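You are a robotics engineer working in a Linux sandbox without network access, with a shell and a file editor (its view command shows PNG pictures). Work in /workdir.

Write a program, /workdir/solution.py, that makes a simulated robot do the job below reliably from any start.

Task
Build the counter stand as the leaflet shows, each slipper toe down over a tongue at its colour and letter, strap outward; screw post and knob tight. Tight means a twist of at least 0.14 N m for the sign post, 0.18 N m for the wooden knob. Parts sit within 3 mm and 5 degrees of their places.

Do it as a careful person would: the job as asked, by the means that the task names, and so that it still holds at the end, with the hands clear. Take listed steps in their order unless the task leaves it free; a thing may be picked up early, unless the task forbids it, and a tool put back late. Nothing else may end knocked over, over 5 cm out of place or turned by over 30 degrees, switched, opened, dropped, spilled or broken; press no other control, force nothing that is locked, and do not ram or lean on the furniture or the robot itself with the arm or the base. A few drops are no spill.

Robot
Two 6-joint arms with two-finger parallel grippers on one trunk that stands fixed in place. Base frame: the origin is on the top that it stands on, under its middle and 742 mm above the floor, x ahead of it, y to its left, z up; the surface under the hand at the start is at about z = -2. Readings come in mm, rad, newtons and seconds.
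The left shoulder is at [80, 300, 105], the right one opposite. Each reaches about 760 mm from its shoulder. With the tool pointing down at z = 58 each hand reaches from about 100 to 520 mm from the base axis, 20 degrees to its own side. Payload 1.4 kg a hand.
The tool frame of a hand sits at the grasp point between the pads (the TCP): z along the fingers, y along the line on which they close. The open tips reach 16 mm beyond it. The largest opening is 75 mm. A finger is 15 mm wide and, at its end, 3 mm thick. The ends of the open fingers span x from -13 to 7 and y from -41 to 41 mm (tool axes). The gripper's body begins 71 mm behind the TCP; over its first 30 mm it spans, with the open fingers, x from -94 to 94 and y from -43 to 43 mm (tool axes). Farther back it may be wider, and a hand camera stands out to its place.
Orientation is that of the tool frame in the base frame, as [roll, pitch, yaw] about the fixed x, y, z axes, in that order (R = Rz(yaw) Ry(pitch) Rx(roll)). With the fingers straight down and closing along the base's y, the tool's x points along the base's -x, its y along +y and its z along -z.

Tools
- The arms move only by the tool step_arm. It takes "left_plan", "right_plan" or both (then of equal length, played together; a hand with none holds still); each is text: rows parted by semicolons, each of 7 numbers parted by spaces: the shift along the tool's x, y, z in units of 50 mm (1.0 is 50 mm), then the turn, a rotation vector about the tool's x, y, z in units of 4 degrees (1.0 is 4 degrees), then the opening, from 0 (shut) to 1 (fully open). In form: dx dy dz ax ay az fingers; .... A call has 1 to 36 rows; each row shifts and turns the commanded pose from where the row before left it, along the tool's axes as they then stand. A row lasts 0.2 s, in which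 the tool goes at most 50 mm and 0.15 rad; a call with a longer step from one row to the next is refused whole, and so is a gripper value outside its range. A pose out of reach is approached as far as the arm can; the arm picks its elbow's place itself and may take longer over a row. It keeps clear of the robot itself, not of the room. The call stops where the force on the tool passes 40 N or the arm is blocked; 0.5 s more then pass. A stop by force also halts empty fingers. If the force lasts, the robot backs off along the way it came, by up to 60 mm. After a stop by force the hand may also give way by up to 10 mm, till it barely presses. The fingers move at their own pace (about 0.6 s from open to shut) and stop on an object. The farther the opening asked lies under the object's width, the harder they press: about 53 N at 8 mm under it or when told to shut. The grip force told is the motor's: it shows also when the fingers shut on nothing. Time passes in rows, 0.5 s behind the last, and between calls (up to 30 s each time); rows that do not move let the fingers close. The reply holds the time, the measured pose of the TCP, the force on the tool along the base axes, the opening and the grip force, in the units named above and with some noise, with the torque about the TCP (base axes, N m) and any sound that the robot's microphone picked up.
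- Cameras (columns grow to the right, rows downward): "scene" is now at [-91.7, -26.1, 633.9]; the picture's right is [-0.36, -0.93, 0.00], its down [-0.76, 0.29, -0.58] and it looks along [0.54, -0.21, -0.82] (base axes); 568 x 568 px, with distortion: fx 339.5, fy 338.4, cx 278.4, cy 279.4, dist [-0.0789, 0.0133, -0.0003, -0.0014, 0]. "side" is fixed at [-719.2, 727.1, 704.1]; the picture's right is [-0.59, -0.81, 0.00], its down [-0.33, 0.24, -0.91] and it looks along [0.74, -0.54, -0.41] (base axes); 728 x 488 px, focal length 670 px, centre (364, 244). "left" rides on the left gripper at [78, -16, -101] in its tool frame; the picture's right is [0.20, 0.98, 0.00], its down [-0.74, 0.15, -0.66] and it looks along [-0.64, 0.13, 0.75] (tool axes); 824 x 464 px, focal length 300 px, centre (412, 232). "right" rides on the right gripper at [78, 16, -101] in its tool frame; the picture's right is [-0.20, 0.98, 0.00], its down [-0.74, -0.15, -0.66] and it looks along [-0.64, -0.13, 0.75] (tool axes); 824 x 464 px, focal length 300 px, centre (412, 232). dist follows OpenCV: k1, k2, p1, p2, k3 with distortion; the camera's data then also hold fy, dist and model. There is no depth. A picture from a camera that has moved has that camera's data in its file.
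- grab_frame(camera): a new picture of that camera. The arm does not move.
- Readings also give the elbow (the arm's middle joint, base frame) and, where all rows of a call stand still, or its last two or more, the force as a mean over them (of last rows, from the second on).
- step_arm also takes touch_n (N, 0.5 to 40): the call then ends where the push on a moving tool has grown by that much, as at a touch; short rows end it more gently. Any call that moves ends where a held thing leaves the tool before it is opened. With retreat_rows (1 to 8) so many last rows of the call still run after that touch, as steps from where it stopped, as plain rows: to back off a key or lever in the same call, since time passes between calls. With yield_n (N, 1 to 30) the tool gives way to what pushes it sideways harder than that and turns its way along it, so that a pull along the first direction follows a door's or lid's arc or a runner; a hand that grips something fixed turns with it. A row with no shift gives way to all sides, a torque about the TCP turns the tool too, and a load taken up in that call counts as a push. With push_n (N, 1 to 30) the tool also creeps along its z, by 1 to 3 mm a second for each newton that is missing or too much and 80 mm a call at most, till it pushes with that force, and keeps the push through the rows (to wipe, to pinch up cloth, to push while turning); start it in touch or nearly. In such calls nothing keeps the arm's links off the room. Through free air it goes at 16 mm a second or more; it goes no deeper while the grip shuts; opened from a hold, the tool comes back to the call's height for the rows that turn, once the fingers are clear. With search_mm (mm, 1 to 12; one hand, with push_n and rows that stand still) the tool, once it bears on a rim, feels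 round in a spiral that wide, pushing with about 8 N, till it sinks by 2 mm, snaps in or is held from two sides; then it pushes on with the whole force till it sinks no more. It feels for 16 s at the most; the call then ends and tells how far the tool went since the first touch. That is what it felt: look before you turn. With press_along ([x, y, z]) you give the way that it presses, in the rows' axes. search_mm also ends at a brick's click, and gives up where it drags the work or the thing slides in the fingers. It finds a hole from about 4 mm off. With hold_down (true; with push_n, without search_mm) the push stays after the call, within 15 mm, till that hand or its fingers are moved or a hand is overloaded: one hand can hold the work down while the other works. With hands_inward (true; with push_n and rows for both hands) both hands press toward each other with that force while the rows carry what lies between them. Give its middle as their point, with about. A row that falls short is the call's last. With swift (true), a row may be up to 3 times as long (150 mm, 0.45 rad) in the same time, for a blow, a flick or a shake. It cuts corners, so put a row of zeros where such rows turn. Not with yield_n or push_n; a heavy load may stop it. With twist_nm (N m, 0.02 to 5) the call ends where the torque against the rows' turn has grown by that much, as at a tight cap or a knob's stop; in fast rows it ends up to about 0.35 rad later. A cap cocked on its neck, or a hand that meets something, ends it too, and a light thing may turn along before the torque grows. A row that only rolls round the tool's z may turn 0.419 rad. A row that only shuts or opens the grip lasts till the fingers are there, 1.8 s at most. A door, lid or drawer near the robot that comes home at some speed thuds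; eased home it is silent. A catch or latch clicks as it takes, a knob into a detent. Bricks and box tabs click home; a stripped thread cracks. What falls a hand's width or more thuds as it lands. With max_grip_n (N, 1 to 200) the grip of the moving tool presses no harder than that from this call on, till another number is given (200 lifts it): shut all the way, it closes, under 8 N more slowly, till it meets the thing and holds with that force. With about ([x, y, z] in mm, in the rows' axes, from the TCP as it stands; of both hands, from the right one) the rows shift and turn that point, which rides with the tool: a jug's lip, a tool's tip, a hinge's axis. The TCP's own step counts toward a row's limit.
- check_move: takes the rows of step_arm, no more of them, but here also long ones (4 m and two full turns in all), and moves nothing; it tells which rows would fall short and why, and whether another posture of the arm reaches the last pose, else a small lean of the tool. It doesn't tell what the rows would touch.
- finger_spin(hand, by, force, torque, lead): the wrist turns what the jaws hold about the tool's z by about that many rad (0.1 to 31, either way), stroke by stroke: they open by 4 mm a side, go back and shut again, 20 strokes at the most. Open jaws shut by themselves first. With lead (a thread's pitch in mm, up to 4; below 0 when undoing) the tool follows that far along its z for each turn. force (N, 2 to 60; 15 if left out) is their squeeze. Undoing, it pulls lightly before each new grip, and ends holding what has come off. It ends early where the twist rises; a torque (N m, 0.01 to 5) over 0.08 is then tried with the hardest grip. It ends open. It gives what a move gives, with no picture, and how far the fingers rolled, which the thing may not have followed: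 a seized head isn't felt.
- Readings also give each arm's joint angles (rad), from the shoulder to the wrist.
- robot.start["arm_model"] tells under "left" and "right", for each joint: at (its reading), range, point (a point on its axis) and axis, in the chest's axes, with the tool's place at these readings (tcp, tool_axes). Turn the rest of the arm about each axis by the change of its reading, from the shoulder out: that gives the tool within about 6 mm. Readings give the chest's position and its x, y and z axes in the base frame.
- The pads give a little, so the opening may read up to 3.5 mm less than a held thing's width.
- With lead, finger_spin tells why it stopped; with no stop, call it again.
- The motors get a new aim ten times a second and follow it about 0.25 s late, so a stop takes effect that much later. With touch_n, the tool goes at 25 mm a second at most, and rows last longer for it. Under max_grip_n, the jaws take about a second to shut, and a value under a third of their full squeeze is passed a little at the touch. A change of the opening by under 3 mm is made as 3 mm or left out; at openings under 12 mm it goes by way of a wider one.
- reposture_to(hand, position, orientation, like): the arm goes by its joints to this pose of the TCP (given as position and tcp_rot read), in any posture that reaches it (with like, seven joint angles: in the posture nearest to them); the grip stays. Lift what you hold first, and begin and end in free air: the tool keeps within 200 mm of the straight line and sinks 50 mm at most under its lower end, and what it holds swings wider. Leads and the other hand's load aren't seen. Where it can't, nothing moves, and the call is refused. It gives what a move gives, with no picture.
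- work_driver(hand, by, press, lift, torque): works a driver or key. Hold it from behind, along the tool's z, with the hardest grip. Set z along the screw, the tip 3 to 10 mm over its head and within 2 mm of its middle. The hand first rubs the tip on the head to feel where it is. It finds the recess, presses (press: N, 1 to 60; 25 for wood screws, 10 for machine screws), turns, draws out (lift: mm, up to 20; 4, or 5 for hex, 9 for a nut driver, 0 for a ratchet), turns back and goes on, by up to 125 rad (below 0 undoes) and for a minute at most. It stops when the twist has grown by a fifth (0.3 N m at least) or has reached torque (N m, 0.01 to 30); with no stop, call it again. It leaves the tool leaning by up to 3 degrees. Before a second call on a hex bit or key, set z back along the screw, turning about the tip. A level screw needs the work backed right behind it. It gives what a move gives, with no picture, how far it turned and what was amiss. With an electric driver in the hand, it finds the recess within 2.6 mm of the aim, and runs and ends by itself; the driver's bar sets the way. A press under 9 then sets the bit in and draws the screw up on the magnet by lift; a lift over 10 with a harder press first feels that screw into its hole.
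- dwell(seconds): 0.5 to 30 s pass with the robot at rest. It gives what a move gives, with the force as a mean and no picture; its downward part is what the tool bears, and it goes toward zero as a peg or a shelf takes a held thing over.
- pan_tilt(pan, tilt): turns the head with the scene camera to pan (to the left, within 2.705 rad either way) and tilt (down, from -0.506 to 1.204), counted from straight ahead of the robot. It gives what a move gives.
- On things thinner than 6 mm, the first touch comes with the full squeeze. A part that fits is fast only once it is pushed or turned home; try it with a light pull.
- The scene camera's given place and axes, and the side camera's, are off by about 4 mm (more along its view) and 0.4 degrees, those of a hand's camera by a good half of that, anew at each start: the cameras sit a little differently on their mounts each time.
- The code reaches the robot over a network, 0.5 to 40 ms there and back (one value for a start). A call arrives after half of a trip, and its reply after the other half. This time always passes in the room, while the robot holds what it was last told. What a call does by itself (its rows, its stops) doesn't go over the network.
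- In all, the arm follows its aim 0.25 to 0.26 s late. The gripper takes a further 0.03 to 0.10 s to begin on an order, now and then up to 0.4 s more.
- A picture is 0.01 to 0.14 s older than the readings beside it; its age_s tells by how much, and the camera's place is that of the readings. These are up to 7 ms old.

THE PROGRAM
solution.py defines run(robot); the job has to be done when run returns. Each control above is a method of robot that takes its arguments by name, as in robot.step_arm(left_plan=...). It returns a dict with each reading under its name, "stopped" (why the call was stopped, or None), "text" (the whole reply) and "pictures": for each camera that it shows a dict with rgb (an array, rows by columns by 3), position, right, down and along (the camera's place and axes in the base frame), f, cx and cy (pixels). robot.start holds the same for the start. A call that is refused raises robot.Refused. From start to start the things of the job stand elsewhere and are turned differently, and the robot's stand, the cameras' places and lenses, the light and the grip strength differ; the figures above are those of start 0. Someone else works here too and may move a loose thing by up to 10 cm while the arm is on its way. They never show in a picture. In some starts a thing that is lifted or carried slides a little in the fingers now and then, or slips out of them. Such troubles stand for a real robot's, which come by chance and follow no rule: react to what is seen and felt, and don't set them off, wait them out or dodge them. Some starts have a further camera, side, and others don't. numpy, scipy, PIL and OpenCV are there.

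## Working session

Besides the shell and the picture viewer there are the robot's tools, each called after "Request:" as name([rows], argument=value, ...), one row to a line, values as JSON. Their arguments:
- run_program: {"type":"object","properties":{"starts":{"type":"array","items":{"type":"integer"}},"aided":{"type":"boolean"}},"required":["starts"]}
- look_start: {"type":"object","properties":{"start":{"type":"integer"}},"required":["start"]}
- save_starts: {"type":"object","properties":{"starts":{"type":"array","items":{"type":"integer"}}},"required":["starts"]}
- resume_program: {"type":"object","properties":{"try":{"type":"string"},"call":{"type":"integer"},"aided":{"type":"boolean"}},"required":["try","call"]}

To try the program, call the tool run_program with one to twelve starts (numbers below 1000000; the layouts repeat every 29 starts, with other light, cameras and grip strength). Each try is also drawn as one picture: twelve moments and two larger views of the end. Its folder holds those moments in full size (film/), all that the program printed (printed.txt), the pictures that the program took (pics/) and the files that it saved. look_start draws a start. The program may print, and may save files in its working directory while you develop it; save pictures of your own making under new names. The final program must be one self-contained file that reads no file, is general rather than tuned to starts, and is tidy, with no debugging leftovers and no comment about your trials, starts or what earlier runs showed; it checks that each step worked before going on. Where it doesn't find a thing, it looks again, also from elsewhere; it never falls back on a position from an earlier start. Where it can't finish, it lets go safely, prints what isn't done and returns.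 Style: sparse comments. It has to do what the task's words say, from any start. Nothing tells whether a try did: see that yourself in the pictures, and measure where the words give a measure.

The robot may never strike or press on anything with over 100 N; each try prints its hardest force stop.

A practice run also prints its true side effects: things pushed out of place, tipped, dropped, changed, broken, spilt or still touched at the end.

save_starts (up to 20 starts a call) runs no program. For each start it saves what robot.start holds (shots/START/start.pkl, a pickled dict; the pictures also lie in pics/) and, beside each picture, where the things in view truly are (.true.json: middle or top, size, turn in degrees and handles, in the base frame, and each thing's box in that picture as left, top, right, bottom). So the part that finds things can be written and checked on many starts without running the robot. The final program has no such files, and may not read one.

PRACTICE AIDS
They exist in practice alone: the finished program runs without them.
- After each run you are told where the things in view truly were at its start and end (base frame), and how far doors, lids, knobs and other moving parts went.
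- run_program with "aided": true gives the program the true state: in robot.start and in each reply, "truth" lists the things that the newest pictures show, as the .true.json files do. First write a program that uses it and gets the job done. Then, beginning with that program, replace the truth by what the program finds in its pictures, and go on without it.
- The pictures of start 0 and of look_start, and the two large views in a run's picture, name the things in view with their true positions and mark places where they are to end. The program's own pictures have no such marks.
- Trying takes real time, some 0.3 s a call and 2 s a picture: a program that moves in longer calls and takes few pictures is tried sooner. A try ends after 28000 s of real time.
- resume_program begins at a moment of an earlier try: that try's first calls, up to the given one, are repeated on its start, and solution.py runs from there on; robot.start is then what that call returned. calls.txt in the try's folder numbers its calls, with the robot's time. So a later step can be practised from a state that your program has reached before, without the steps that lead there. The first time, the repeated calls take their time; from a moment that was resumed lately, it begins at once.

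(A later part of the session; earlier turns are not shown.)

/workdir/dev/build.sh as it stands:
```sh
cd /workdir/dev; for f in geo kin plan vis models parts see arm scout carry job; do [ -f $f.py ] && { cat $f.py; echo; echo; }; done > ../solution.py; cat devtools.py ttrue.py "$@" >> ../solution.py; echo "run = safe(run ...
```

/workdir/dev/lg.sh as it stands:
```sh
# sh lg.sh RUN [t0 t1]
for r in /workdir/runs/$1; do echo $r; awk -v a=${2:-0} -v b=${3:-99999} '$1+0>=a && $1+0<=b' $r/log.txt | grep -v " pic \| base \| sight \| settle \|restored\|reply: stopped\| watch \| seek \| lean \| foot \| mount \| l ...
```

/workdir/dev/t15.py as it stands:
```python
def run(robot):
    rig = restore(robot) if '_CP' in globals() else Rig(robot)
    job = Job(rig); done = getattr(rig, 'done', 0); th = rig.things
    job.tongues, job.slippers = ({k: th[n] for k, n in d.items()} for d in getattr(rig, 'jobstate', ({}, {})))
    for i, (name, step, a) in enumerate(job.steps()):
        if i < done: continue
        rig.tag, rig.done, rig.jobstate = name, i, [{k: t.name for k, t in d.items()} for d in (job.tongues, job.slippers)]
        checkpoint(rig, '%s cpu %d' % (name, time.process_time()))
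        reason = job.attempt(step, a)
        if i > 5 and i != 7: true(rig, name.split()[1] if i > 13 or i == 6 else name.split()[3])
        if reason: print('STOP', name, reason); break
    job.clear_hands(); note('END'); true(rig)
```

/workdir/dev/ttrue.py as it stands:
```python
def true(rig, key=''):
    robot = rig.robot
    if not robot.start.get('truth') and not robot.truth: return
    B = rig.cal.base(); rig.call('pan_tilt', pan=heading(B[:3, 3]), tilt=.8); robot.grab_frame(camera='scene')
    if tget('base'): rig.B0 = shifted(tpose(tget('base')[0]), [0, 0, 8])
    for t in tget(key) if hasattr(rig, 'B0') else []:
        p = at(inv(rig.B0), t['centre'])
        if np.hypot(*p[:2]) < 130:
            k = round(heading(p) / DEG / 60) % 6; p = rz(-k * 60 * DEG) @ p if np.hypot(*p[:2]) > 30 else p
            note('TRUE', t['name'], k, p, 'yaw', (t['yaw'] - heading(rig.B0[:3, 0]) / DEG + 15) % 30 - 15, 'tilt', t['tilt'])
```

```bash
cd /workdir/dev; sed -n '108,272p' job.py
```

```text
    def set_slipper(self, k):
        if k not in self.slippers:
            colour = PLACES[k][0]
            pair = [t for t in self.rig.things.values() if isinstance(t, Slipper) and t.colour == colour]
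            for slipper, side in zip(sorted(pair, key=lambda t: t.rightness), "LR"):
                self.slippers[PLACES.index((colour, side))] = slipper
                slipper.rightness = 99 if side == "R" else -99
                slipper.wear(side)
        if not self.slippers[k].mounted:
            self.hang(self.slippers[k], k)
        for _ in range(3):
            if abs(self.askew(k)) < 5 or not self.straighten(k):
                break

    def hanging(self, k, height, sideways=0.0, outward=0.0):
        """The axes of a slipper over tongue k, at its toe, when it leans toward its little toe and outward."""
        lean = rx(sideways * DEG * (1 if PLACES[k][1] == "R" else -1)) @ ry(outward * DEG)
        return self.stand(k, SLOT_R, height) @ pose(lean @ axes([1, 0, 0], -UP))

    def hang(self, slipper, k):
        tongue = self.tongues[k]
        goals = [self.goal(self.hanging(k, early) @ pose(p=[0, -82, -20]), 114 - early, early / 10)
                 for early in (0, 15, 30, 45, 57)]
        goal, way = self.hover(slipper, goals, [-25, 20, 10], [25, 125, 25], tongue)
        arm = slipper.hand
        if slipper.width > 30 and arm.gap < 0.8 * slipper.width:
            arm.grip(5.5)

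        def over(height, gap, *lean):
            tip = at(tongue.T, [0, 0, 122]) - self.stand(k, SLOT_R, 100)[:3, 3]
            toe = shifted(self.hanging(k, height, *lean), tip * np.clip(height / 70, 0, 1))
            return toe @ pose(p=-at(slipper.strain, [0, 82, gap]))

        slipper.home = self.poised(k)
        for attempt in range(5):
            self.move(slipper, [over(110, 25)], 4)
            arm.learn()
            self.check_held(slipper, STEADY, tongue)
            self.move(slipper, [over(103, 25 + attempt), over(91, 25 + attempt), over(83, 18.5 - attempt), over(58, 19.5)], 2.5)
            note("threading", offset(slipper, over(58, 19.5)), arm.force)
            self.check_held(slipper, STEADY, tongue)
            miss = at(inv(over(58, 19.5)), at(slipper.place, [0, 57, 20])) - [0, 57, 20]
            note("threaded", miss)
            if miss[1] > -8 and abs(miss[2]) < 7:
                break
            arm.line(shifted(arm.T, (50 + miss[1]) * UP), 5)
        else:
            raise Trouble("the %s does not go over its tongue" % slipper.name)
        self.move(slipper, [over((172 - goal.rise) / 2, 20)], 4)
        self.poise(slipper, k, way, 112 - goal.rise)

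    def poised(self, k, height=0.0, share=1.0, sideways=0.0):
        """Balanced on its toe and leaning lightly on the tongue, a slipper does not tip sideways."""
        return self.hanging(k, height, sideways - 1.4, 4.2 * share) @ pose(p=[0, -82, -18.5])

    def poise(self, slipper, k, way, height, sideways=0.0):
        ends = np.array([self.poised(k, height, share, sideways) for share in (1, 0.7, 0.4, 0)])
        costs = price(slipper.hand, slipper, ends @ inv(slipper.grip), np.full(len(ends), slipper.width), 0, 2)[0]
        end = ends[np.argmax(np.r_[np.isfinite(costs[:-1]), True])]
        self.move(slipper, [shifted(end, 4 * UP), end], 3)
        note("lowered", slipper.width, slipper.hand.gap, lie(self, k, slipper.place))
        self.release(slipper, way)
        self.mount(slipper, self.poised(k))
        note("REST", k, lie(self, k, slipper.T), " true", truek(self, k))

    def askew(self, k):
        """How far the slipper has tipped toward its little toe."""
        return at(inv(self.poised(k)) @ self.slippers[k].T, [0, 0, 15])[0] * (1 if PLACES[k][1] == "R" else -1)

    def tipped(self, k):
        return self.slippers[k].T[2, 2] > 4 * DEG or not -6.5 < self.askew(k) < 9.5

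    def straighten(self, k):
        """Take the slipper by its heel and poise it anew; tells whether a hand can get there."""
        slipper = self.slippers[k]
        heel = (slipper.grasps[:, 1, 3] < -10) & (slipper.costs < 1)
        grasps, widths = slipper.grasps[heel], slipper.widths[heel]
        choice = self.regrasp(slipper, [slipper.T, self.poised(k, 4), self.poised(k, -2)], grasps, widths, 2.0 * (widths < 30))
        if choice:
            arm, g, (way, *_, back) = choice
            note("RETAKE", arm.name, slipper.trim, widths[g], self.askew(k))
            self.mount(slipper, slipper.T)
            if self.close_on(arm, slipper.T @ grasps[g], way, widths[g], slipper):
                self.attach(slipper, arm, widths[g], slipper.T)
                self.rig.loosen(slipper, LOOSE)
                self.rig.observe(self.rig.arms, slipper)
                self.poise(slipper, k, back, -2, slipper.trim)
                if abs(self.askew(k)) > 5:
                    slipper.trim -= 1.4 * np.sign(self.askew(k))
        return bool(choice)

    def fingertip(self, thing, path):
        """The arm, its poses and the corner of its shut fingers best suited to follow a path over the top of the thing."""
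        n, options = 15000, []
        R = Rot.from_euler("ZYZ", self.rig.rng.uniform([0, 115, 0], [360, 180, 360], (n, 3)) * DEG).as_matrix()
        tips, W = FINGERTIPS[(R[:, 2] @ FINGERTIPS.T).argmin(1)], np.tile(np.eye(4), (len(path), n, 1, 1))
        W[..., :3, :3], W[..., :3, 3] = R, path[:, None] - np.einsum("nij,nj->ni", R, tips)
        for arm in self.rig.arms:
            (q, room), space = arm.chain.ik(W), arm.space(hand_balls(0, 14), [thing.name], True)
            clear = np.where((room.min(0) > 0.03) & (tips[:, 2] > 0), 25.0, 0)
            for postures in q:
                if clear.max() > 8:
                    clear[clear > 8] = np.minimum(clear[clear > 8], space.clearance(postures[clear > 8], 25))
            options += [(25 / (clear[i] - 5) + 0.2 / (room[:, i].min() + 0.03) + 2 * R[i, 2, 2], arm, W[:, i], tips[i])
                        for i in np.flatnonzero(clear > 8)]
        return min(options, key=lambda option: option[0], default=())[1:]

    def steer(self, k):
        """Lead the heel past the middle with a fingertip on top of it, so that the tongue pries the toe back, and return."""
        slipper, across, toe = self.slippers[k], self.stand(k)[:3, 1], [0, 80, 10]
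        crept = 0.45 * ((at(slipper.T, toe) - at(self.poised(k), toe)) @ across) * across
        start, end = at(slipper.T, slipper.heel), at(self.poised(k, -1, 1.5), slipper.heel) + crept
        for share in (1, 0.5, 0):
            past = at(self.poised(k, -1, 1, -8 * share * np.sign(self.askew(k))), slipper.heel) + (1 - share) * crept
            choice = self.fingertip(slipper, np.array([start + 16 * UP, start, past, end, end + 16 * UP]))
            if choice:
                break
        else:
            return False
        arm, W, tip = choice
        note("ROCK", k, arm.name, share, W[0, :3, 2], tip, crept @ across)
        self.set_jaws(arm, 0)
        with suppress(Blocked):
            self.travel(arm, arm.chain.ik(W[0])[0])
            self.rig.sight_base(arm.look())
            arm.trace(W[[0, 1, 1]], 4, np.outer([0, 0, -2], UP), tip)
            arm.trace(W[1:3], 5, np.outer([-2, -2], UP), tip)
            arm.trace([arm.T, shifted(W[3], (past - at(arm.T, tip)) * [0.7, 0.7, 0])], 5, np.outer([-2, -2], UP), tip)
            self.rig.robot.grab_frame(camera="scene")  # DEV
            note("  led", self.stand(k)[:3, :3].T @ (at(arm.T, tip) - end), truek(self, k))
            arm.line(shifted(arm.T, 20 * UP), 4)
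            self.rig.robot.grab_frame(camera="scene")  # DEV
            note("  left", truek(self, k))
            slipper.T = shifted(self.poised(k), crept)
            self.withdraw(arm)
            return True

    def find_lean(self, k):
        slipper = self.slippers[k]
        for view in self.views_of(slipper, 3, 170):
            fits = [self.rig.fit(slipper, view, self.poised(k, -2, *lean), variance(*slipper.play), 8)
                    for lean in ((1.5, -8), (1.5, 0), (1.5, 10), (-1, 0), (-3, 0))]
            fit = max(fits, key=lambda fit: fit.met)
            note("lean?", k, fit.met, fit.share, lie(self, k, fit.T), " true", truek(self, k))
            if fit.met > 60 and fit.share > 0.75:
                slipper.T = fit.T
                return
        self.mount(slipper, slipper.T)

    def straighten_all(self):
        """Work on the post jogs the base, and a slipper that tips sideways tilts its tongue in the slot."""
        for k in range(6):
            if not self.slippers[k].mounted:
                self.hang(self.slippers[k], k)
        for k in range(6):
            self.find_lean(k)
        for _ in range(5):
            moved = [k for k in filter(self.tipped, range(6)) if self.straighten(k) or self.steer(k)]
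            for k in sorted({(k + step) % 6 for k in moved for step in (-1, 0, 1)}):
                self.find_lean(k)
            if not moved:
                break
        for k in filter(self.tipped, range(6)):
            print("The slipper at %s %s still leans." % PLACES[k])
```

```bash
cd /workdir/dev; for s in 221 227; do sh lg.sh 056_start$s | grep "CHECKPOINT.*slipper\|lean?\|RETAKE\|REST\|MOUNTED.*slipper\|the post cpu" | cut -c1-110; done
```

```text
 488.0 CHECKPOINT 278 the slipper at orange R cpu 49
 580.6 MOUNTED orange slipper 1 [1.9 0.8 1.5 -1.1 0.3 -0.2]
 580.6 CHECKPOINT 331 the slipper at orange L cpu 57
 645.0 MOUNTED orange slipper 2 [-0.0 1.1 1.5 -1.4 0.3 1.1]
 645.0 CHECKPOINT 364 the slipper at purple L cpu 62
 740.2 MOUNTED purple slipper 1 [-1.1 1.1 1.5 -1.0 0.0 -0.3]
 740.2 CHECKPOINT 417 the slipper at purple R cpu 71
 864.9 MOUNTED purple slipper 2 [0.2 1.0 0.9 -2.2 1.7 -0.7]
 864.9 CHECKPOINT 487 the slipper at teal R cpu 80
 947.0 MOUNTED teal slipper 1 [0.1 0.4 1.3 -1.5 -0.4 -0.9]
 947.0 CHECKPOINT 536 the slipper at teal L cpu 87
1076.8 MOUNTED teal slipper 2 [-0.2 0.5 1.2 -2.1 0.7 0.9]
1076.8 CHECKPOINT 609 the post cpu 96
1803.7 CHECKPOINT 922 setting the slippers straight cpu 121
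 507.7 CHECKPOINT 279 the slipper at orange R cpu 49
 599.9 MOUNTED orange slipper 1 [-0.0 1.7 0.4 0.6 -0.3 0.7]
 599.9 CHECKPOINT 332 the slipper at orange L cpu 58
 698.9 MOUNTED orange slipper 2 [-0.6 2.0 0.7 -0.8 1.8 -0.2]
 698.9 CHECKPOINT 386 the slipper at purple L cpu 63
 777.9 MOUNTED purple slipper 1 [1.1 0.9 1.6 -1.4 -0.3 0.5]
 777.9 CHECKPOINT 435 the slipper at purple R cpu 69
 875.2 MOUNTED purple slipper 2 [-4.2 -0.7 0.7 0.9 0.4 -3.6]
 875.2 CHECKPOINT 487 the slipper at teal R cpu 75
1020.0 MOUNTED teal slipper 1 [-0.2 1.3 -2.1 1.7 -0.1 -1.3]
1020.0 CHECKPOINT 575 the slipper at teal L cpu 85
1165.8 MOUNTED teal slipper 2 [0.4 0.0 1.6 -2.4 0.1 1.1]
1165.8 CHECKPOINT 649 the post cpu 95
1878.2 CHECKPOINT 929 setting the slippers straight cpu 114
1981.6 RETAKE left 0.00 18.40 13.30
1981.6 MOUNTED teal slipper 1 [1.5 1.2 -1.9 0.3 -0.6 0.9]
1997.4 MOUNTED teal slipper 1 [-8.5 0.9 0.7 -0.9 0.7 -7.6]
```

```bash
cd /workdir/dev; for s in 221 227; do awk '$1+0>1800' ../runs/056_start$s/log.txt | grep "CHECKPOINT\|lean?\|RETAKE\|REST\|MOUNTED.*slipper\|ROCK\|lowered\|closed\|led \|DESYNC" | cut -c1-120; done; grep -n "def lie" -A8 ttrue.py; grep -n "def truek" -A8 ttrue.py
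```

```text
1803.7 CHECKPOINT 922 setting the slippers straight cpu 121
1809.6 DESYNC right [0.7 -34.0 40.7 -6.2 -8.2 -22.5] 6.82 0.02
1810.3 lean? 0 119.22 0.86 mid -3.5 10.9 toe 3.0 -0.4 up 1.1 lean -4.5 8.0 yaw -0.6  true 
1813.3 lean? 1 147.02 0.87 mid -2.6 9.4 toe 1.1 -1.6 up 0.2 lean -2.8 7.8 yaw 0.9  true 
1816.0 lean? 2 152.65 0.89 mid -12.6 9.7 toe 3.0 0.6 up -1.2 lean -11.0 6.6 yaw -0.2  true 
1823.7 lean? 3 120.13 0.90 mid -8.0 10.4 toe 3.3 -0.5 up 1.3 lean -7.8 7.8 yaw -1.1  true 
1826.7 lean? 4 141.48 0.90 mid -3.1 9.3 toe 2.1 -1.8 up -0.5 lean -3.9 7.9 yaw 0.9  true 
1832.4 lean? 5 96.30 0.96 mid -5.2 9.4 toe 3.0 -1.1 up -0.3 lean -5.7 7.5 yaw -0.6  true 
1832.4 ROCK 2 left 1 [0.38 -0.61 -0.70] [7.0 2.0 16.0] -1.19
1851.2   led [-1.3 1.2 -6.7] 
1863.2 lean? 1 146.86 0.94 mid -3.0 10.7 toe 1.3 -0.5 up 1.2 lean -3.1 8.0 yaw 0.3  true 
1869.1 lean? 2 146.86 0.88 mid -13.1 9.4 toe 4.3 -0.3 up 1.3 lean -12.3 7.0 yaw -0.6  true 
1872.2 lean? 3 100.41 0.74 mid -8.4 10.1 toe 3.5 -0.6 up 0.7 lean -8.0 7.8 yaw -1.6  true 
1876.5 lean? 3 79.89 0.71 mid -8.5 8.9 toe 3.3 -1.6 up -0.7 lean -8.3 7.6 yaw -0.6  true 
1879.4 lean? 3 112.45 0.96 mid -7.5 9.8 toe 4.3 -1.0 up -1.4 lean -8.4 7.6 yaw 0.2  true 
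1879.4 ROCK 2 left 1 [0.43 -0.72 -0.55] [7.0 2.0 16.0] -1.77
1894.1   led [-0.5 0.1 -8.9] 
1904.8 lean? 1 142.71 0.84 mid -2.6 9.6 toe 1.1 -1.6 up 0.2 lean -2.7 7.9 yaw 0.5  true 
1910.3 lean? 2 146.29 0.88 mid 13.5 9.3 toe -3.0 -0.0 up 0.3 lean 12.2 6.5 yaw -1.8  true 
1915.3 lean? 3 133.21 0.77 mid -11.4 9.3 toe 3.8 -1.8 up -2.1 lean -10.6 8.0 yaw -0.9  true 
1915.3 ROCK 2 left 1 [0.25 -0.71 -0.66] [7.0 2.0 16.0] 1.13
1930.7   led [0.7 -0.2 -6.0] 
1935.3 ROCK 3 left 1 [0.60 -0.12 -0.79] [7.0 2.0 16.0] 1.57
1949.6   led [-2.7 4.1 -6.7] 
1956.3 lean? 1 129.82 0.80 mid -0.3 8.9 toe 1.1 -2.1 up -1.4 lean -1.0 7.8 yaw 0.1  true 
1960.8 lean? 2 122.58 0.83 mid 13.2 9.1 toe -3.3 -0.9 up -0.2 lean 12.2 6.9 yaw -1.8  true 
1968.9 lean? 3 148.72 0.95 mid 13.5 9.5 toe -5.5 1.2 up 0.0 lean 13.9 5.7 yaw -1.5  true 
1973.5 lean? 4 132.32 0.93 mid -3.3 9.7 toe 3.0 -1.9 up 0.3 lean -4.3 8.3 yaw -0.7  true 
1973.5 ROCK 2 left 1 [0.25 -0.67 -0.70] [7.0 2.0 16.0] 1.27
1988.7   led [-1.4 -0.5 -5.8] 
1993.3 ROCK 3 left 1 [0.55 -0.12 -0.83] [7.0 2.0 16.0] -2.21
2009.4   led [1.2 0.1 -5.7] 
2016.1 lean? 1 107.07 0.70 mid 0.2 9.0 toe 1.5 -2.1 up -1.9 lean -0.9 7.9 yaw -0.0  true 
2022.8 lean? 1 92.77 0.63 mid -5.1 9.8 toe 0.7 -1.7 up -3.2 lean -4.0 8.2 yaw -0.4  true 
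2034.9 lean? 1 163.45 0.97 mid -2.3 9.3 toe 1.7 -1.5 up -0.1 lean -2.8 7.7 yaw -0.1  true 
2041.4 lean? 2 128.70 0.81 mid 13.3 8.0 toe -4.5 -1.6 up -1.1 lean 13.0 6.7 yaw -1.3  true 
2046.1 lean? 3 119.63 0.77 mid -6.6 9.7 toe -1.8 0.5 up -2.1 lean -3.2 6.5 yaw -0.6  true 
2051.9 lean? 4 83.69 0.81 mid -3.1 9.7 toe 2.8 -1.5 up 0.3 lean -4.1 8.0 yaw -0.4  true 
2051.9 ROCK 2 left 1 [0.29 -0.64 -0.71] [7.0 2.0 16.0] 1.79
2065.9   led [-1.0 3.7 -6.7] 
2074.3 lean? 1 128.45 0.80 mid -0.1 8.9 toe 1.8 -2.0 up -2.7 lean -1.2 7.7 yaw -0.7  true 
2081.1 lean? 2 137.86 0.84 mid -14.5 9.3 toe 0.0 -0.4 up 0.5 lean -10.3 6.9 yaw 0.0  true 
2084.6 lean? 3 149.06 0.89 mid -2.1 10.1 toe -3.0 1.0 up 0.5 lean 0.4 6.4 yaw 1.2  true 
2084.6 CHECKPOINT 1083 a last look at the sign cpu 146
2094.6 DESYNC left [-27.7 12.8 -8.7 18.7 17.7 -20.5] 4.30 0.01
1859.4 DESYNC left [7.7 14.3 -24.7 61.0 -6.4 -54.0] 4.23 0.01
1878.2 CHECKPOINT 929 setting the slippers straight cpu 114
1890.5 DESYNC right [4.4 -32.3 39.5 -4.2 -5.4 11.3] 7.06 0.02
1891.3 lean? 0 130.50 0.91 mid -4.4 10.5 toe 0.4 -0.5 up 0.6 lean -3.2 7.9 yaw -0.7  true 
1898.8 lean? 1 134.53 0.79 mid -7.2 9.5 toe 2.2 -1.4 up 0.2 lean -6.3 7.9 yaw -1.7  true 
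1903.0 lean? 2 124.02 0.81 mid -11.5 7.2 toe 3.9 -1.5 up -0.5 lean -11.1 6.1 yaw 0.4  true 
1905.5 lean? 3 120.28 0.93 mid -9.5 10.1 toe 4.4 -0.6 up 1.5 lean -10.3 7.5 yaw 1.6  true 
1909.6 lean? 4 120.41 0.97 mid 1.4 9.6 toe -2.7 -1.2 up 0.0 lean 3.5 7.6 yaw -2.3  true 
1914.9 lean? 5 137.02 0.90 mid -4.1 9.8 toe 0.4 -2.1 up 1.5 lean -3.1 8.5 yaw -0.8  true 
1914.9 ROCK 2 left 1 [0.44 -0.68 -0.59] [7.0 2.0 16.0] -1.63
1931.1   led [1.0 1.3 -9.3] 
1935.8 ROCK 3 left 1 [0.49 -0.05 -0.87] [7.0 2.0 16.0] 1.86
1949.0   led [-1.7 1.6 -4.8] 
1955.7 lean? 1 126.60 0.83 mid -6.0 7.2 toe 2.6 -3.6 up -1.0 lean -5.6 7.8 yaw -2.2  true 
1960.5 lean? 2 158.06 0.94 mid 11.2 10.8 toe 3.0 1.1 up 0.9 lean 5.9 6.9 yaw -0.4  true 
1965.7 lean? 3 114.03 0.70 mid -2.4 8.0 toe 3.0 -2.9 up -2.7 lean -4.5 7.6 yaw 2.7  true 
1971.0 lean? 3 161.50 0.96 mid -0.3 10.5 toe 4.0 -0.5 up 1.3 lean -3.5 7.8 yaw 2.1  true 
1977.3 lean? 4 132.54 0.94 mid 1.9 10.4 toe -2.5 -0.4 up 0.5 lean 3.8 7.6 yaw -2.6  true 
1981.6 RETAKE left 0.00 18.40 13.30
1981.6 MOUNTED teal slipper 1 [1.5 1.2 -1.9 0.3 -0.6 0.9]
1990.0 closed 13.70 18.40 8.70 [-0.4 -1.2 -3.5] [1.4 -0.3 1.6 0.1 0.1 -0.4]
1994.0 lowered 18.40 13.70 mid -2.6 7.9 toe -0.3 2.5 up -0.5 lean -1.6 3.8 yaw 0.1
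1997.4 MOUNTED teal slipper 1 [-8.5 0.9 0.7 -0.9 0.7 -7.6]
1997.4 REST 2 mid -10.2 8.8 toe 2.5 1.6 up 0.4 lean -9.1 5.1 yaw 0.5  true 
2001.1 lean? 1 141.93 0.93 mid -7.6 8.7 toe 2.8 -1.8 up -0.2 lean -6.9 7.6 yaw -1.8  true 
2003.9 lean? 2 148.44 0.89 mid -9.9 9.3 toe 0.9 1.7 up -1.8 lean -7.9 5.3 yaw 1.5  true 
2013.2 lean? 3 162.72 0.97 mid -0.6 10.4 toe 3.9 -0.7 up 0.7 lean -3.4 7.8 yaw 0.8  true 
2013.2 ROCK 2 left 1 [0.38 -0.61 -0.69] [7.0 2.0 16.0] -0.31
2030.6   led [-0.2 0.6 -9.1] 
2037.8 lean? 1 145.51 0.87 mid -7.3 9.1 toe 2.4 -1.7 up -0.4 lean -6.5 7.8 yaw -1.7  true 
2043.3 DESYNC left [7.2 -34.4 36.3 -35.7 15.2 -17.0] 4.33 0.00
2044.0 lean? 2 127.98 0.84 mid -12.3 9.2 toe 1.9 1.4 up -1.7 lean -10.5 5.4 yaw 1.7  true 
2047.2 lean? 3 154.92 0.94 mid -0.7 10.1 toe 4.0 -0.3 up 1.1 lean -3.4 7.4 yaw 0.1  true 
2047.2 ROCK 2 left 1 [0.46 -0.64 -0.62] [7.0 2.0 16.0] -0.75
2062.0   led [-0.5 1.4 -10.1] 
2070.8 lean? 1 117.05 0.94 mid -8.5 9.1 toe 0.7 -0.9 up -0.6 lean -6.4 7.1 yaw -0.7  true 
2077.8 lean? 2 136.69 0.85 mid -12.3 9.3 toe 2.0 1.2 up -1.4 lean -10.6 5.5 yaw 1.8  true 
2080.6 lean? 3 162.32 0.96 mid -0.9 10.0 toe 3.6 -0.5 up 1.0 lean -3.4 7.4 yaw 0.7  true 
2080.6 ROCK 2 left 1 [0.43 -0.57 -0.70] [7.0 2.0 16.0] -0.77
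2093.2   led [0.1 0.1 -6.0] 
2108.7 lean? 1 106.59 0.81 mid -7.6 8.6 toe 3.3 -2.2 up -0.6 lean -7.4 7.7 yaw -1.5  true 
2111.6 lean? 2 132.61 0.92 mid -13.8 9.6 toe 1.7 2.0 up 0.8 lean -11.4 5.2 yaw 1.9  true 
2119.1 lean? 3 139.86 0.83 mid -0.2 8.6 toe 3.8 -1.9 up -0.4 lean -3.2 7.5 yaw 1.4  true 
2119.1 CHECKPOINT 1074 a last look at the sign cpu 135
```

```bash
cd /workdir/dev; sh build.sh t15.py
```

```text
(no output)
```

Request:
run_program(starts=[230,231,232,233,237,239,242,243,245,249,252,254])

```text
start 230: the simulator could not run this start; take another

start 231: the program ran to its end; ended at 2009 s after 1025 calls; force stops 0; side effects: none; picture: runs/059_start231/film.png
truly, at the start (base frame, mm): stand base middle [366.0, 133.0, 10.0], turned 81.0 degrees; small orange right-foot slipper middle [325.0, -279.0, 14.0], turned -5.0 degrees; small orange left-foot slipper middle [455.0, 488.0, 14.0], turned 170.0 degrees; small purple right-foot slipper middle [86.0, 461.0, 14.0], turned -57.0 degrees; small purple left-foot slipper middle [561.0, -254.0, 14.0], turned -72.0 degrees; small teal right-foot slipper middle [223.0, -219.0, 14.0], turned 5.0 degrees; small teal left-foot slipper middle [247.0, 523.0, 14.0], turned 167.0 degrees; wooden tongue middle [281.0, 360.0, 56.0], turned -95.0 degrees; wooden tongue middle [315.0, 357.0, 56.0], turned -95.0 degrees; wooden tongue middle [354.0, 353.0, 56.0], turned -95.0 degrees; wooden tongue middle [400.0, 349.0, 56.0], turned -95.0 degrees; wooden tongue middle [440.0, 345.0, 56.0], turned -95.0 degrees; wooden tongue middle [474.0, 342.0, 56.0], turned -95.0 degrees; stand sign middle [120.0, 134.0, 15.0], turned -79.0 degrees; sign post middle [366.0, -91.0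, 130.0], turned -104.0 degrees; wooden knob middle [56.0, -99.0, 4.0], turned 10.0 degrees
truly, at the end (base frame, mm): stand base middle [366.0, 134.0, 10.0], turned 81.0 degrees; small orange right-foot slipper middle [442.0, 77.0, 97.0], turned -128.0 degrees; small orange left-foot slipper middle [454.0, 166.0, 96.0], turned -70.0 degrees; small purple right-foot slipper middle [377.0, 228.0, 96.0], turned -9.0 degrees; small purple left-foot slipper middle [293.0, 196.0, 97.0], turned 51.0 degrees; small teal right-foot slipper middle [278.0, 96.0, 97.0], turned 112.0 degrees; small teal left-foot slipper middle [350.0, 40.0, 97.0], turned 172.0 degrees; wooden tongue middle [287.0, 102.0, 57.0], turned -69.0 degrees; wooden tongue middle [299.0, 186.0, 57.0], turned -129.0 degrees; wooden tongue middle [445.0, 164.0, 57.0], turned -69.0 degrees; wooden tongue middle [432.0, 81.0, 57.0], turned -129.0 degrees; wooden tongue middle [353.0, 50.0, 57.0], turned 171.0 degrees; wooden tongue middle [378.0, 218.0, 57.0], turned 171.0 degrees; stand sign middle [366.0, 133.0, 233.0], turned 81.0 degrees; sign post middle [366.0, 134.0, 144.0], turned -40.0 degrees; wooden knob middle [366.0, 134.0, 272.0], turned 1.0 degrees

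start 232: the program ran to its end; ended at 1879 s after 934 calls; force stops 0; side effects: none; picture: runs/059_start232/film.png
truly, at the start (base frame, mm): stand base middle [394.0, -194.0, 10.0], turned -82.0 degrees; small orange right-foot slipper middle [388.0, -584.0, 14.0], turned -14.0 degrees; small orange left-foot slipper middle [428.0, 163.0, 14.0], turned -172.0 degrees; small purple right-foot slipper middle [150.0, 161.0, 14.0], turned 86.0 degrees; small purple left-foot slipper middle [573.0, -595.0, 14.0], turned 173.0 degrees; small teal right-foot slipper middle [220.0, -543.0, 14.0], turned -2.0 degrees; small teal left-foot slipper middle [297.0, 160.0, 14.0], turned 177.0 degrees; wooden tongue middle [272.0, 7.0, 56.0], turned -93.0 degrees; wooden tongue middle [306.0, 5.0, 56.0], turned -93.0 degrees; wooden tongue middle [346.0, 2.0, 56.0], turned -93.0 degrees; wooden tongue middle [392.0, 0.0, 56.0], turned -93.0 degrees; wooden tongue middle [432.0, -3.0, 56.0], turned -93.0 degrees; wooden tongue middle [466.0, -5.0, 56.0], turned -93.0 degrees; stand sign middle [202.0, -306.0, 15.0], turned -88.0 degrees; sign post middle [516.0, -383.0, 130.0], turned -85.0 degrees; wooden knob middle [323.0, -389.0, 4.0], turned 174.0 degrees
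truly, at the end (base frame, mm): stand base middle [394.0, -194.0, 10.0], turned -82.0 degrees; small orange right-foot slipper middle [304.0, -165.0, 96.0], turned 70.0 degrees; small orange left-foot slipper middle [318.0, -251.0, 96.0], turned 128.0 degrees; small purple right-foot slipper middle [410.0, -287.0, 96.0], turned -172.0 degrees; small purple left-foot slipper middle [480.0, -234.0, 96.0], turned -112.0 degrees; small teal right-foot slipper middle [466.0, -134.0, 96.0], turned -51.0 degrees; small teal left-foot slipper middle [385.0, -100.0, 96.0], turned 7.0 degrees; wooden tongue middle [472.0, -226.0, 57.0], turned -112.0 degrees; wooden tongue middle [460.0, -141.0, 57.0], turned -52.0 degrees; wooden tongue middle [406.0, -278.0, 57.0], turned -172.0 degrees; wooden tongue middle [382.0, -110.0, 57.0], turned -172.0 degrees; wooden tongue middle [327.0, -247.0, 57.0], turned -52.0 degrees; wooden tongue middle [315.0, -164.0, 57.0], turned -112.0 degrees; stand sign middle [394.0, -195.0, 233.0], turned -79.0 degrees; sign post middle [394.0, -194.0, 144.0], turned -19.0 degrees; wooden knob middle [394.0, -194.0, 272.0], turned 174.0 degrees

start 233: the program ran to its end; ended at 1880 s after 927 calls; force stops 0; side effects: none; picture: runs/059_start233/film.png
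truly, at the start (base frame, mm): stand base middle [402.0, 194.0, 13.0], turned 11.0 degrees; small orange right-foot slipper middle [387.0, -178.0, 17.0], turned -23.0 degrees; small orange left-foot slipper middle [394.0, 549.0, 17.0], turned 179.0 degrees; small purple right-foot slipper middle [42.0, 567.0, 17.0], turned -154.0 degrees; small purple left-foot slipper middle [590.0, -61.0, 17.0], turned 14.0 degrees; small teal right-foot slipper middle [231.0, -197.0, 17.0], turned -21.0 degrees; small teal left-foot slipper middle [234.0, 571.0, 17.0], turned -175.0 degrees; wooden tongue middle [135.0, 380.0, 60.0], turned -89.0 degrees; wooden tongue middle [169.0, 381.0, 60.0], turned -89.0 degrees; wooden tongue middle [209.0, 381.0, 60.0], turned -89.0 degrees; wooden tongue middle [255.0, 382.0, 60.0], turned -89.0 degrees; wooden tongue middle [295.0, 383.0, 60.0], turned -89.0 degrees; wooden tongue middle [329.0, 384.0, 60.0], turned -89.0 degrees; stand sign middle [156.0, 1.0, 18.0], turned 61.0 degrees; sign post middle [449.0, -10.0, 133.0], turned -81.0 degrees; wooden knob middle [159.0, 97.0, 7.0], turned 61.0 degrees
truly, at the end (base frame, mm): stand base middle [402.0, 194.0, 13.0], turned 11.0 degrees; small orange right-foot slipper middle [376.0, 103.0, 100.0], turned 162.0 degrees; small orange left-foot slipper middle [463.0, 121.0, 100.0], turned -140.0 degrees; small purple right-foot slipper middle [494.0, 217.0, 99.0], turned -78.0 degrees; small purple left-foot slipper middle [440.0, 282.0, 99.0], turned -19.0 degrees; small teal right-foot slipper middle [342.0, 267.0, 100.0], turned 41.0 degrees; small teal left-foot slipper middle [309.0, 177.0, 100.0], turned 101.0 degrees; wooden tongue middle [319.0, 177.0, 61.0], turned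 101.0 degrees; wooden tongue middle [347.0, 258.0, 61.0], turned -139.0 degrees; wooden tongue middle [376.0, 114.0, 61.0], turned 161.0 degrees; wooden tongue middle [485.0, 211.0, 61.0], turned -79.0 degrees; wooden tongue middle [458.0, 130.0, 61.0], turned -139.0 degrees; wooden tongue middle [430.0, 274.0, 61.0], turned 161.0 degrees; stand sign middle [403.0, 194.0, 237.0], turned -167.0 degrees; sign post middle [402.0, 194.0, 147.0], turned -57.0 degrees; wooden knob middle [402.0, 194.0, 276.0], turned 148.0 degrees

start 237: the program ran to its end; ended at 2030 s after 1033 calls; force stops 0; side effects: none; picture: runs/059_start237/film.png
truly, at the start (base frame, mm): stand base middle [519.0, 129.0, 11.0], turned -4.0 degrees; small orange right-foot slipper middle [320.0, -96.0, 15.0], turned -31.0 degrees; small orange left-foot slipper middle [503.0, 521.0, 15.0], turned 179.0 degrees; small purple right-foot slipper middle [265.0, 555.0, 15.0], turned -100.0 degrees; small purple left-foot slipper middle [517.0, -215.0, 15.0], turned -145.0 degrees; small teal right-foot slipper middle [93.0, -139.0, 15.0], turned 95.0 degrees; small teal left-foot slipper middle [408.0, 570.0, 15.0], turned -10.0 degrees; wooden tongue middle [195.0, 422.0, 58.0], turned -107.0 degrees; wooden tongue middle [228.0, 412.0, 58.0], turned -107.0 degrees; wooden tongue middle [266.0, 400.0, 58.0], turned -107.0 degrees; wooden tongue middle [310.0, 386.0, 58.0], turned -107.0 degrees; wooden tongue middle [348.0, 374.0, 58.0], turned -107.0 degrees; wooden tongue middle [381.0, 364.0, 58.0], turned -107.0 degrees; stand sign middle [284.0, 48.0, 16.0], turned 166.0 degrees; sign post middle [496.0, -67.0, 131.0], turned -87.0 degrees; wooden knob middle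 [128.0, 112.0, 5.0], turned 62.0 degrees
truly, at the end (base frame, mm): stand base middle [519.0, 129.0, 11.0], turned -4.0 degrees; small orange right-foot slipper middle [464.0, 52.0, 97.0], turned 146.0 degrees; small orange left-foot slipper middle [560.0, 44.0, 97.0], turned -154.0 degrees; small purple right-foot slipper middle [614.0, 132.0, 97.0], turned -92.0 degrees; small purple left-foot slipper middle [576.0, 206.0, 98.0], turned -35.0 degrees; small teal right-foot slipper middle [478.0, 214.0, 97.0], turned 25.0 degrees; small teal left-foot slipper middle [425.0, 141.0, 98.0], turned 85.0 degrees; wooden tongue middle [556.0, 53.0, 59.0], turned -154.0 degrees; wooden tongue middle [482.0, 205.0, 59.0], turned -154.0 degrees; wooden tongue middle [604.0, 124.0, 59.0], turned -94.0 degrees; wooden tongue middle [567.0, 199.0, 59.0], turned 146.0 degrees; wooden tongue middle [435.0, 135.0, 59.0], turned -94.0 degrees; wooden tongue middle [472.0, 59.0, 59.0], turned 146.0 degrees; stand sign middle [520.0, 130.0, 234.0], turned -8.0 degrees; sign post middle [519.0, 129.0, 145.0], turned -1.0 degrees; wooden knob middle [519.0, 129.0, 273.0], turned 23.0 degrees
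The slipper at purple R still leans.

start 239: the program ran to its end; ended at 2183 s after 1109 calls; force stops 0; side effects: none; picture: runs/059_start239/film.png
truly, at the start (base frame, mm): stand base middle [538.0, -187.0, 13.0], turned -83.0 degrees; small orange right-foot slipper middle [389.0, -574.0, 17.0], turned 16.0 degrees; small orange left-foot slipper middle [455.0, 202.0, 17.0], turned 180.0 degrees; small purple right-foot slipper middle [188.0, 226.0, 17.0], turned -26.0 degrees; small purple left-foot slipper middle [548.0, -430.0, 17.0], turned 175.0 degrees; small teal right-foot slipper middle [173.0, -592.0, 17.0], turned -161.0 degrees; small teal left-foot slipper middle [350.0, 182.0, 17.0], turned -161.0 degrees; wooden tongue middle [209.0, 25.0, 59.0], turned -84.0 degrees; wooden tongue middle [243.0, 28.0, 59.0], turned -84.0 degrees; wooden tongue middle [283.0, 33.0, 59.0], turned -84.0 degrees; wooden tongue middle [328.0, 38.0, 59.0], turned -84.0 degrees; wooden tongue middle [368.0, 42.0, 59.0], turned -84.0 degrees; wooden tongue middle [402.0, 46.0, 59.0], turned -84.0 degrees; stand sign middle [219.0, -414.0, 18.0], turned 75.0 degrees; sign post middle [411.0, -403.0, 132.0], turned -74.0 degrees; wooden knob middle [136.0, -214.0, 7.0], turned -134.0 degrees
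truly, at the end (base frame, mm): stand base middle [538.0, -187.0, 13.0], turned -83.0 degrees; small orange right-foot slipper middle [449.0, -153.0, 100.0], turned 67.0 degrees; small orange left-foot slipper middle [459.0, -239.0, 98.0], turned 125.0 degrees; small purple right-foot slipper middle [546.0, -281.0, 98.0], turned -172.0 degrees; small purple left-foot slipper middle [625.0, -224.0, 99.0], turned -111.0 degrees; small teal right-foot slipper middle [615.0, -133.0, 99.0], turned -56.0 degrees; small teal left-foot slipper middle [529.0, -92.0, 99.0], turned 7.0 degrees; wooden tongue middle [549.0, -271.0, 60.0], turned -173.0 degrees; wooden tongue middle [607.0, -137.0, 60.0], turned -53.0 degrees; wooden tongue middle [616.0, -220.0, 60.0], turned -113.0 degrees; wooden tongue middle [528.0, -103.0, 60.0], turned -173.0 degrees; wooden tongue middle [471.0, -238.0, 60.0], turned -53.0 degrees; wooden tongue middle [460.0, -154.0, 60.0], turned -113.0 degrees; stand sign middle [538.0, -188.0, 236.0], turned -82.0 degrees; sign post middle [538.0, -187.0, 146.0], turned 38.0 degrees; wooden knob middle [538.0, -187.0, 275.0], turned 66.0 degrees

start 242: the program ran to its end; ended at 2200 s after 1138 calls; force stops 0; side effects: none; picture: runs/059_start242/film.png
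truly, at the start (base frame, mm): stand base middle [551.0, -207.0, 13.0], turned 7.0 degrees; small orange right-foot slipper middle [373.0, -504.0, 17.0], turned 16.0 degrees; small orange left-foot slipper middle [445.0, 118.0, 17.0], turned -178.0 degrees; small purple right-foot slipper middle [183.0, 143.0, 17.0], turned 13.0 degrees; small purple left-foot slipper middle [608.0, -578.0, 17.0], turned 98.0 degrees; small teal right-foot slipper middle [170.0, -653.0, 17.0], turned 46.0 degrees; small teal left-foot slipper middle [324.0, 134.0, 17.0], turned -173.0 degrees; wooden tongue middle [173.0, -116.0, 59.0], turned -74.0 degrees; wooden tongue middle [205.0, -107.0, 59.0], turned -74.0 degrees; wooden tongue middle [244.0, -95.0, 59.0], turned -74.0 degrees; wooden tongue middle [288.0, -82.0, 59.0], turned -74.0 degrees; wooden tongue middle [326.0, -71.0, 59.0], turned -74.0 degrees; wooden tongue middle [359.0, -61.0, 59.0], turned -74.0 degrees; stand sign middle [253.0, -234.0, 18.0], turned -140.0 degrees; sign post middle [579.0, -414.0, 132.0], turned -73.0 degrees; wooden knob middle [277.0, -340.0, 7.0], turned 154.0 degrees
truly, at the end (base frame, mm): stand base middle [551.0, -207.0, 13.0], turned 7.0 degrees; small orange right-foot slipper middle [514.0, -294.0, 99.0], turned 157.0 degrees; small orange left-foot slipper middle [618.0, -275.0, 97.0], turned -148.0 degrees; small purple right-foot slipper middle [646.0, -201.0, 98.0], turned -83.0 degrees; small purple left-foot slipper middle [589.0, -119.0, 100.0], turned -23.0 degrees; small teal right-foot slipper middle [489.0, -134.0, 100.0], turned 37.0 degrees; small teal left-foot slipper middle [457.0, -216.0, 99.0], turned 96.0 degrees; wooden tongue middle [635.0, -197.0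, 60.0], turned -83.0 degrees; wooden tongue middle [585.0, -129.0, 60.0], turned 157.0 degrees; wooden tongue middle [605.0, -273.0, 61.0], turned -143.0 degrees; wooden tongue middle [518.0, -285.0, 60.0], turned 157.0 degrees; wooden tongue middle [501.0, -139.0, 60.0], turned -143.0 degrees; wooden tongue middle [467.0, -217.0, 60.0], turned -83.0 degrees; stand sign middle [551.0, -206.0, 236.0], turned -173.0 degrees; sign post middle [551.0, -207.0, 146.0], turned 9.0 degrees; wooden knob middle [551.0, -207.0, 275.0], turned 75.0 degrees

start 243: the program ran to its end; ended at 2090 s after 1038 calls; force stops 0; side effects: none; picture: runs/059_start243/film.png
truly, at the start (base frame, mm): stand base middle [362.0, -169.0, 11.0], turned -88.0 degrees; small orange right-foot slipper middle [436.0, -578.0, 15.0], turned -18.0 degrees; small orange left-foot slipper middle [436.0, 260.0, 15.0], turned -176.0 degrees; small purple right-foot slipper middle [173.0, 191.0, 15.0], turned -85.0 degrees; small purple left-foot slipper middle [677.0, -422.0, 15.0], turned -179.0 degrees; small teal right-foot slipper middle [142.0, -592.0, 15.0], turned 12.0 degrees; small teal left-foot slipper middle [335.0, 255.0, 15.0], turned 171.0 degrees; wooden tongue middle [257.0, 55.0, 57.0], turned -97.0 degrees; wooden tongue middle [291.0, 51.0, 57.0], turned -97.0 degrees; wooden tongue middle [331.0, 45.0, 57.0], turned -97.0 degrees; wooden tongue middle [376.0, 39.0, 57.0], turned -97.0 degrees; wooden tongue middle [416.0, 34.0, 57.0], turned -97.0 degrees; wooden tongue middle [450.0, 30.0, 57.0], turned -97.0 degrees; stand sign middle [159.0, -89.0, 16.0], turned 98.0 degrees; sign post middle [568.0, -232.0, 131.0], turned -48.0 degrees;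 wooden knob middle [339.0, -340.0, 5.0], turned 118.0 degrees
truly, at the end (base frame, mm): stand base middle [362.0, -169.0, 11.0], turned -88.0 degrees; small orange right-foot slipper middle [277.0, -126.0, 98.0], turned 60.0 degrees; small orange left-foot slipper middle [280.0, -216.0, 98.0], turned 121.0 degrees; small purple right-foot slipper middle [372.0, -263.0, 97.0], turned -177.0 degrees; small purple left-foot slipper middle [445.0, -215.0, 97.0], turned -118.0 degrees; small teal right-foot slipper middle [438.0, -112.0, 97.0], turned -56.0 degrees; small teal left-foot slipper middle [361.0, -74.0, 97.0], turned 1.0 degrees; wooden tongue middle [366.0, -254.0, 58.0], turned -178.0 degrees; wooden tongue middle [359.0, -84.0, 58.0], turned -178.0 degrees; wooden tongue middle [437.0, -209.0, 58.0], turned -118.0 degrees; wooden tongue middle [434.0, -123.0, 58.0], turned -58.0 degrees; wooden tongue middle [287.0, -129.0, 58.0], turned -118.0 degrees; wooden tongue middle [290.0, -213.0, 58.0], turned -58.0 degrees; stand sign middle [362.0, -168.0, 234.0], turned 91.0 degrees; sign post middle [362.0, -169.0, 145.0], turned -2.0 degrees; wooden knob middle [362.0, -169.0, 273.0], turned 123.0 degrees

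start 245: the simulator could not run this start; take another

start 249: the program ran to its end; ended at 2133 s after 1108 calls; force stops 0; side effects: none; picture: runs/059_start249/film.png
truly, at the start (base frame, mm): stand base middle [360.0, 161.0, 19.0], turned -87.0 degrees; small orange right-foot slipper middle [377.0, -216.0, 23.0], turned 1.0 degrees; small orange left-foot slipper middle [425.0, 523.0, 23.0], turned 177.0 degrees; small purple right-foot slipper middle [199.0, 616.0, 23.0], turned -166.0 degrees; small purple left-foot slipper middle [553.0, -189.0, 23.0], turned 83.0 degrees; small teal right-foot slipper middle [225.0, -189.0, 23.0], turned -15.0 degrees; small teal left-foot slipper middle [324.0, 559.0, 23.0], turned 180.0 degrees; wooden tongue middle [215.0, 359.0, 66.0], turned -90.0 degrees; wooden tongue middle [249.0, 360.0, 66.0], turned -90.0 degrees; wooden tongue middle [289.0, 360.0, 66.0], turned -90.0 degrees; wooden tongue middle [335.0, 360.0, 66.0], turned -90.0 degrees; wooden tongue middle [375.0, 361.0, 66.0], turned -90.0 degrees; wooden tongue middle [409.0, 361.0, 66.0], turned -90.0 degrees; stand sign middle [133.0, -37.0, 24.0], turned 38.0 degrees; sign post middle [552.0, -5.0, 139.0], turned -70.0 degrees; wooden knob middle [387.0, -59.0, 13.0], turned 43.0 degrees
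truly, at the end (base frame, mm): stand base middle [360.0, 161.0, 19.0], turned -87.0 degrees; small orange right-foot slipper middle [274.0, 202.0, 106.0], turned 63.0 degrees; small orange left-foot slipper middle [279.0, 111.0, 106.0], turned 123.0 degrees; small purple right-foot slipper middle [371.0, 67.0, 105.0], turned -175.0 degrees; small purple left-foot slipper middle [445.0, 118.0, 106.0], turned -116.0 degrees; small teal right-foot slipper middle [439.0, 213.0, 105.0], turned -57.0 degrees; small teal left-foot slipper middle [357.0, 256.0, 106.0], turned 2.0 degrees; wooden tongue middle [284.0, 199.0, 67.0], turned -117.0 degrees; wooden tongue middle [290.0, 114.0, 67.0], turned -57.0 degrees; wooden tongue middle [436.0, 123.0, 67.0], turned -117.0 degrees; wooden tongue middle [431.0, 207.0, 67.0], turned -57.0 degrees; wooden tongue middle [356.0, 246.0, 67.0], turned -177.0 degrees; wooden tongue middle [366.0, 76.0, 67.0], turned -177.0 degrees; stand sign middle [361.0, 161.0, 242.0], turned 93.0 degrees; sign post middle [360.0, 161.0, 153.0], turned -24.0 degrees; wooden knob middle [360.0, 161.0, 281.0], turned 51.0 degrees

start 252: the program ran to its end; ended at 2466 s after 1267 calls; force stops 0; side effects: none; picture: runs/059_start252/film.png
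truly, at the start (base frame, mm): stand base middle [279.0, -208.0, 11.0], turned -16.0 degrees; small orange right-foot slipper middle [297.0, -601.0, 15.0], turned -7.0 degrees; small orange left-foot slipper middle [471.0, 128.0, 15.0], turned 167.0 degrees; small purple right-foot slipper middle [230.0, 144.0, 15.0], turned 169.0 degrees; small purple left-foot slipper middle [467.0, -647.0, 15.0], turned 141.0 degrees; small teal right-foot slipper middle [55.0, -567.0, 15.0], turned 63.0 degrees; small teal left-foot slipper middle [338.0, 140.0, 15.0], turned -169.0 degrees; wooden tongue middle [286.0, 1.0, 58.0], turned -99.0 degrees; wooden tongue middle [319.0, -4.0, 58.0], turned -99.0 degrees; wooden tongue middle [359.0, -10.0, 58.0], turned -99.0 degrees; wooden tongue middle [404.0, -17.0, 58.0], turned -99.0 degrees; wooden tongue middle [444.0, -23.0, 58.0], turned -99.0 degrees; wooden tongue middle [477.0, -29.0, 58.0], turned -99.0 degrees; stand sign middle [557.0, -250.0, 16.0], turned 111.0 degrees; sign post middle [486.0, -448.0, 131.0], turned -121.0 degrees; wooden knob middle [140.0, -423.0, 5.0], turned 16.0 degrees
truly, at the end (base frame, mm): stand base middle [280.0, -208.0, 11.0], turned -16.0 degrees; small orange right-foot slipper middle [210.0, -273.0, 98.0], turned 134.0 degrees; small orange left-foot slipper middle [296.0, -301.0, 97.0], turned -167.0 degrees; small purple right-foot slipper middle [371.0, -232.0, 98.0], turned -105.0 degrees; small purple left-foot slipper middle [352.0, -147.0, 97.0], turned -47.0 degrees; small teal right-foot slipper middle [254.0, -117.0, 97.0], turned 15.0 degrees; small teal left-foot slipper middle [189.0, -179.0, 97.0], turned 74.0 degrees; wooden tongue middle [299.0, -290.0,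 59.0], turned -166.0 degrees; wooden tongue middle [361.0, -231.0, 59.0], turned -106.0 degrees; wooden tongue middle [260.0, -125.0, 59.0], turned -166.0 degrees; wooden tongue middle [218.0, -266.0, 59.0], turned -46.0 degrees; wooden tongue middle [198.0, -184.0, 59.0], turned -106.0 degrees; stand sign middle [280.0, -207.0, 235.0], turned 165.0 degrees; sign post middle [280.0, -208.0, 145.0], turned -50.0 degrees; wooden knob middle [280.0, -208.0, 274.0], turned 36.0 degrees

start 254: the program ran to its end; ended at 2169 s after 1093 calls; force stops 0; side effects: none; picture: runs/059_start254/film.png
truly, at the start (base frame, mm): stand base middle [303.0, 133.0, 19.0], turned -82.0 degrees; small orange right-foot slipper middle [349.0, -294.0, 23.0], turned 3.0 degrees; small orange left-foot slipper middle [384.0, 479.0, 23.0], turned -169.0 degrees; small purple right-foot slipper middle [114.0, 534.0, 23.0], turned -118.0 degrees; small purple left-foot slipper middle [573.0, -242.0, 23.0], turned 60.0 degrees; small teal right-foot slipper middle [166.0, -164.0, 23.0], turned -23.0 degrees; small teal left-foot slipper middle [263.0, 482.0, 23.0], turned -178.0 degrees; wooden tongue middle [162.0, 318.0, 65.0], turned -84.0 degrees; wooden tongue middle [196.0, 322.0, 65.0], turned -84.0 degrees; wooden tongue middle [236.0, 327.0, 65.0], turned -84.0 degrees; wooden tongue middle [281.0, 332.0, 65.0], turned -84.0 degrees; wooden tongue middle [321.0, 336.0, 65.0], turned -84.0 degrees; wooden tongue middle [355.0, 340.0, 65.0], turned -84.0 degrees; stand sign middle [518.0, 148.0, 24.0], turned 24.0 degrees; sign post middle [547.0, 1.0, 138.0], turned -117.0 degrees; wooden knob middle [344.0, -145.0, 13.0], turned -27.0 degrees
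truly, at the end (base frame, mm): stand base middle [303.0, 133.0, 19.0], turned -82.0 degrees; small orange right-foot slipper middle [214.0, 164.0, 105.0], turned 70.0 degrees; small orange left-foot slipper middle [227.0, 77.0, 105.0], turned 127.0 degrees; small purple right-foot slipper middle [317.0, 38.0, 106.0], turned -172.0 degrees; small purple left-foot slipper middle [389.0, 91.0, 105.0], turned -112.0 degrees; small teal right-foot slipper middle [373.0, 197.0, 104.0], turned -51.0 degrees; small teal left-foot slipper middle [287.0, 226.0, 105.0], turned 7.0 degrees; wooden tongue middle [291.0, 216.0, 66.0], turned -172.0 degrees; wooden tongue middle [236.0, 81.0, 66.0], turned -52.0 degrees; wooden tongue middle [224.0, 163.0, 66.0], turned 68.0 degrees; wooden tongue middle [382.0, 100.0, 66.0], turned -112.0 degrees; wooden tongue middle [315.0, 49.0, 66.0], turned -172.0 degrees; wooden tongue middle [369.0, 186.0, 66.0], turned -52.0 degrees; stand sign middle [304.0, 133.0, 242.0], turned -81.0 degrees; sign post middle [303.0, 133.0, 153.0], turned -37.0 degrees; wooden knob middle [303.0, 133.0, 281.0], turned -19.0 degrees
```

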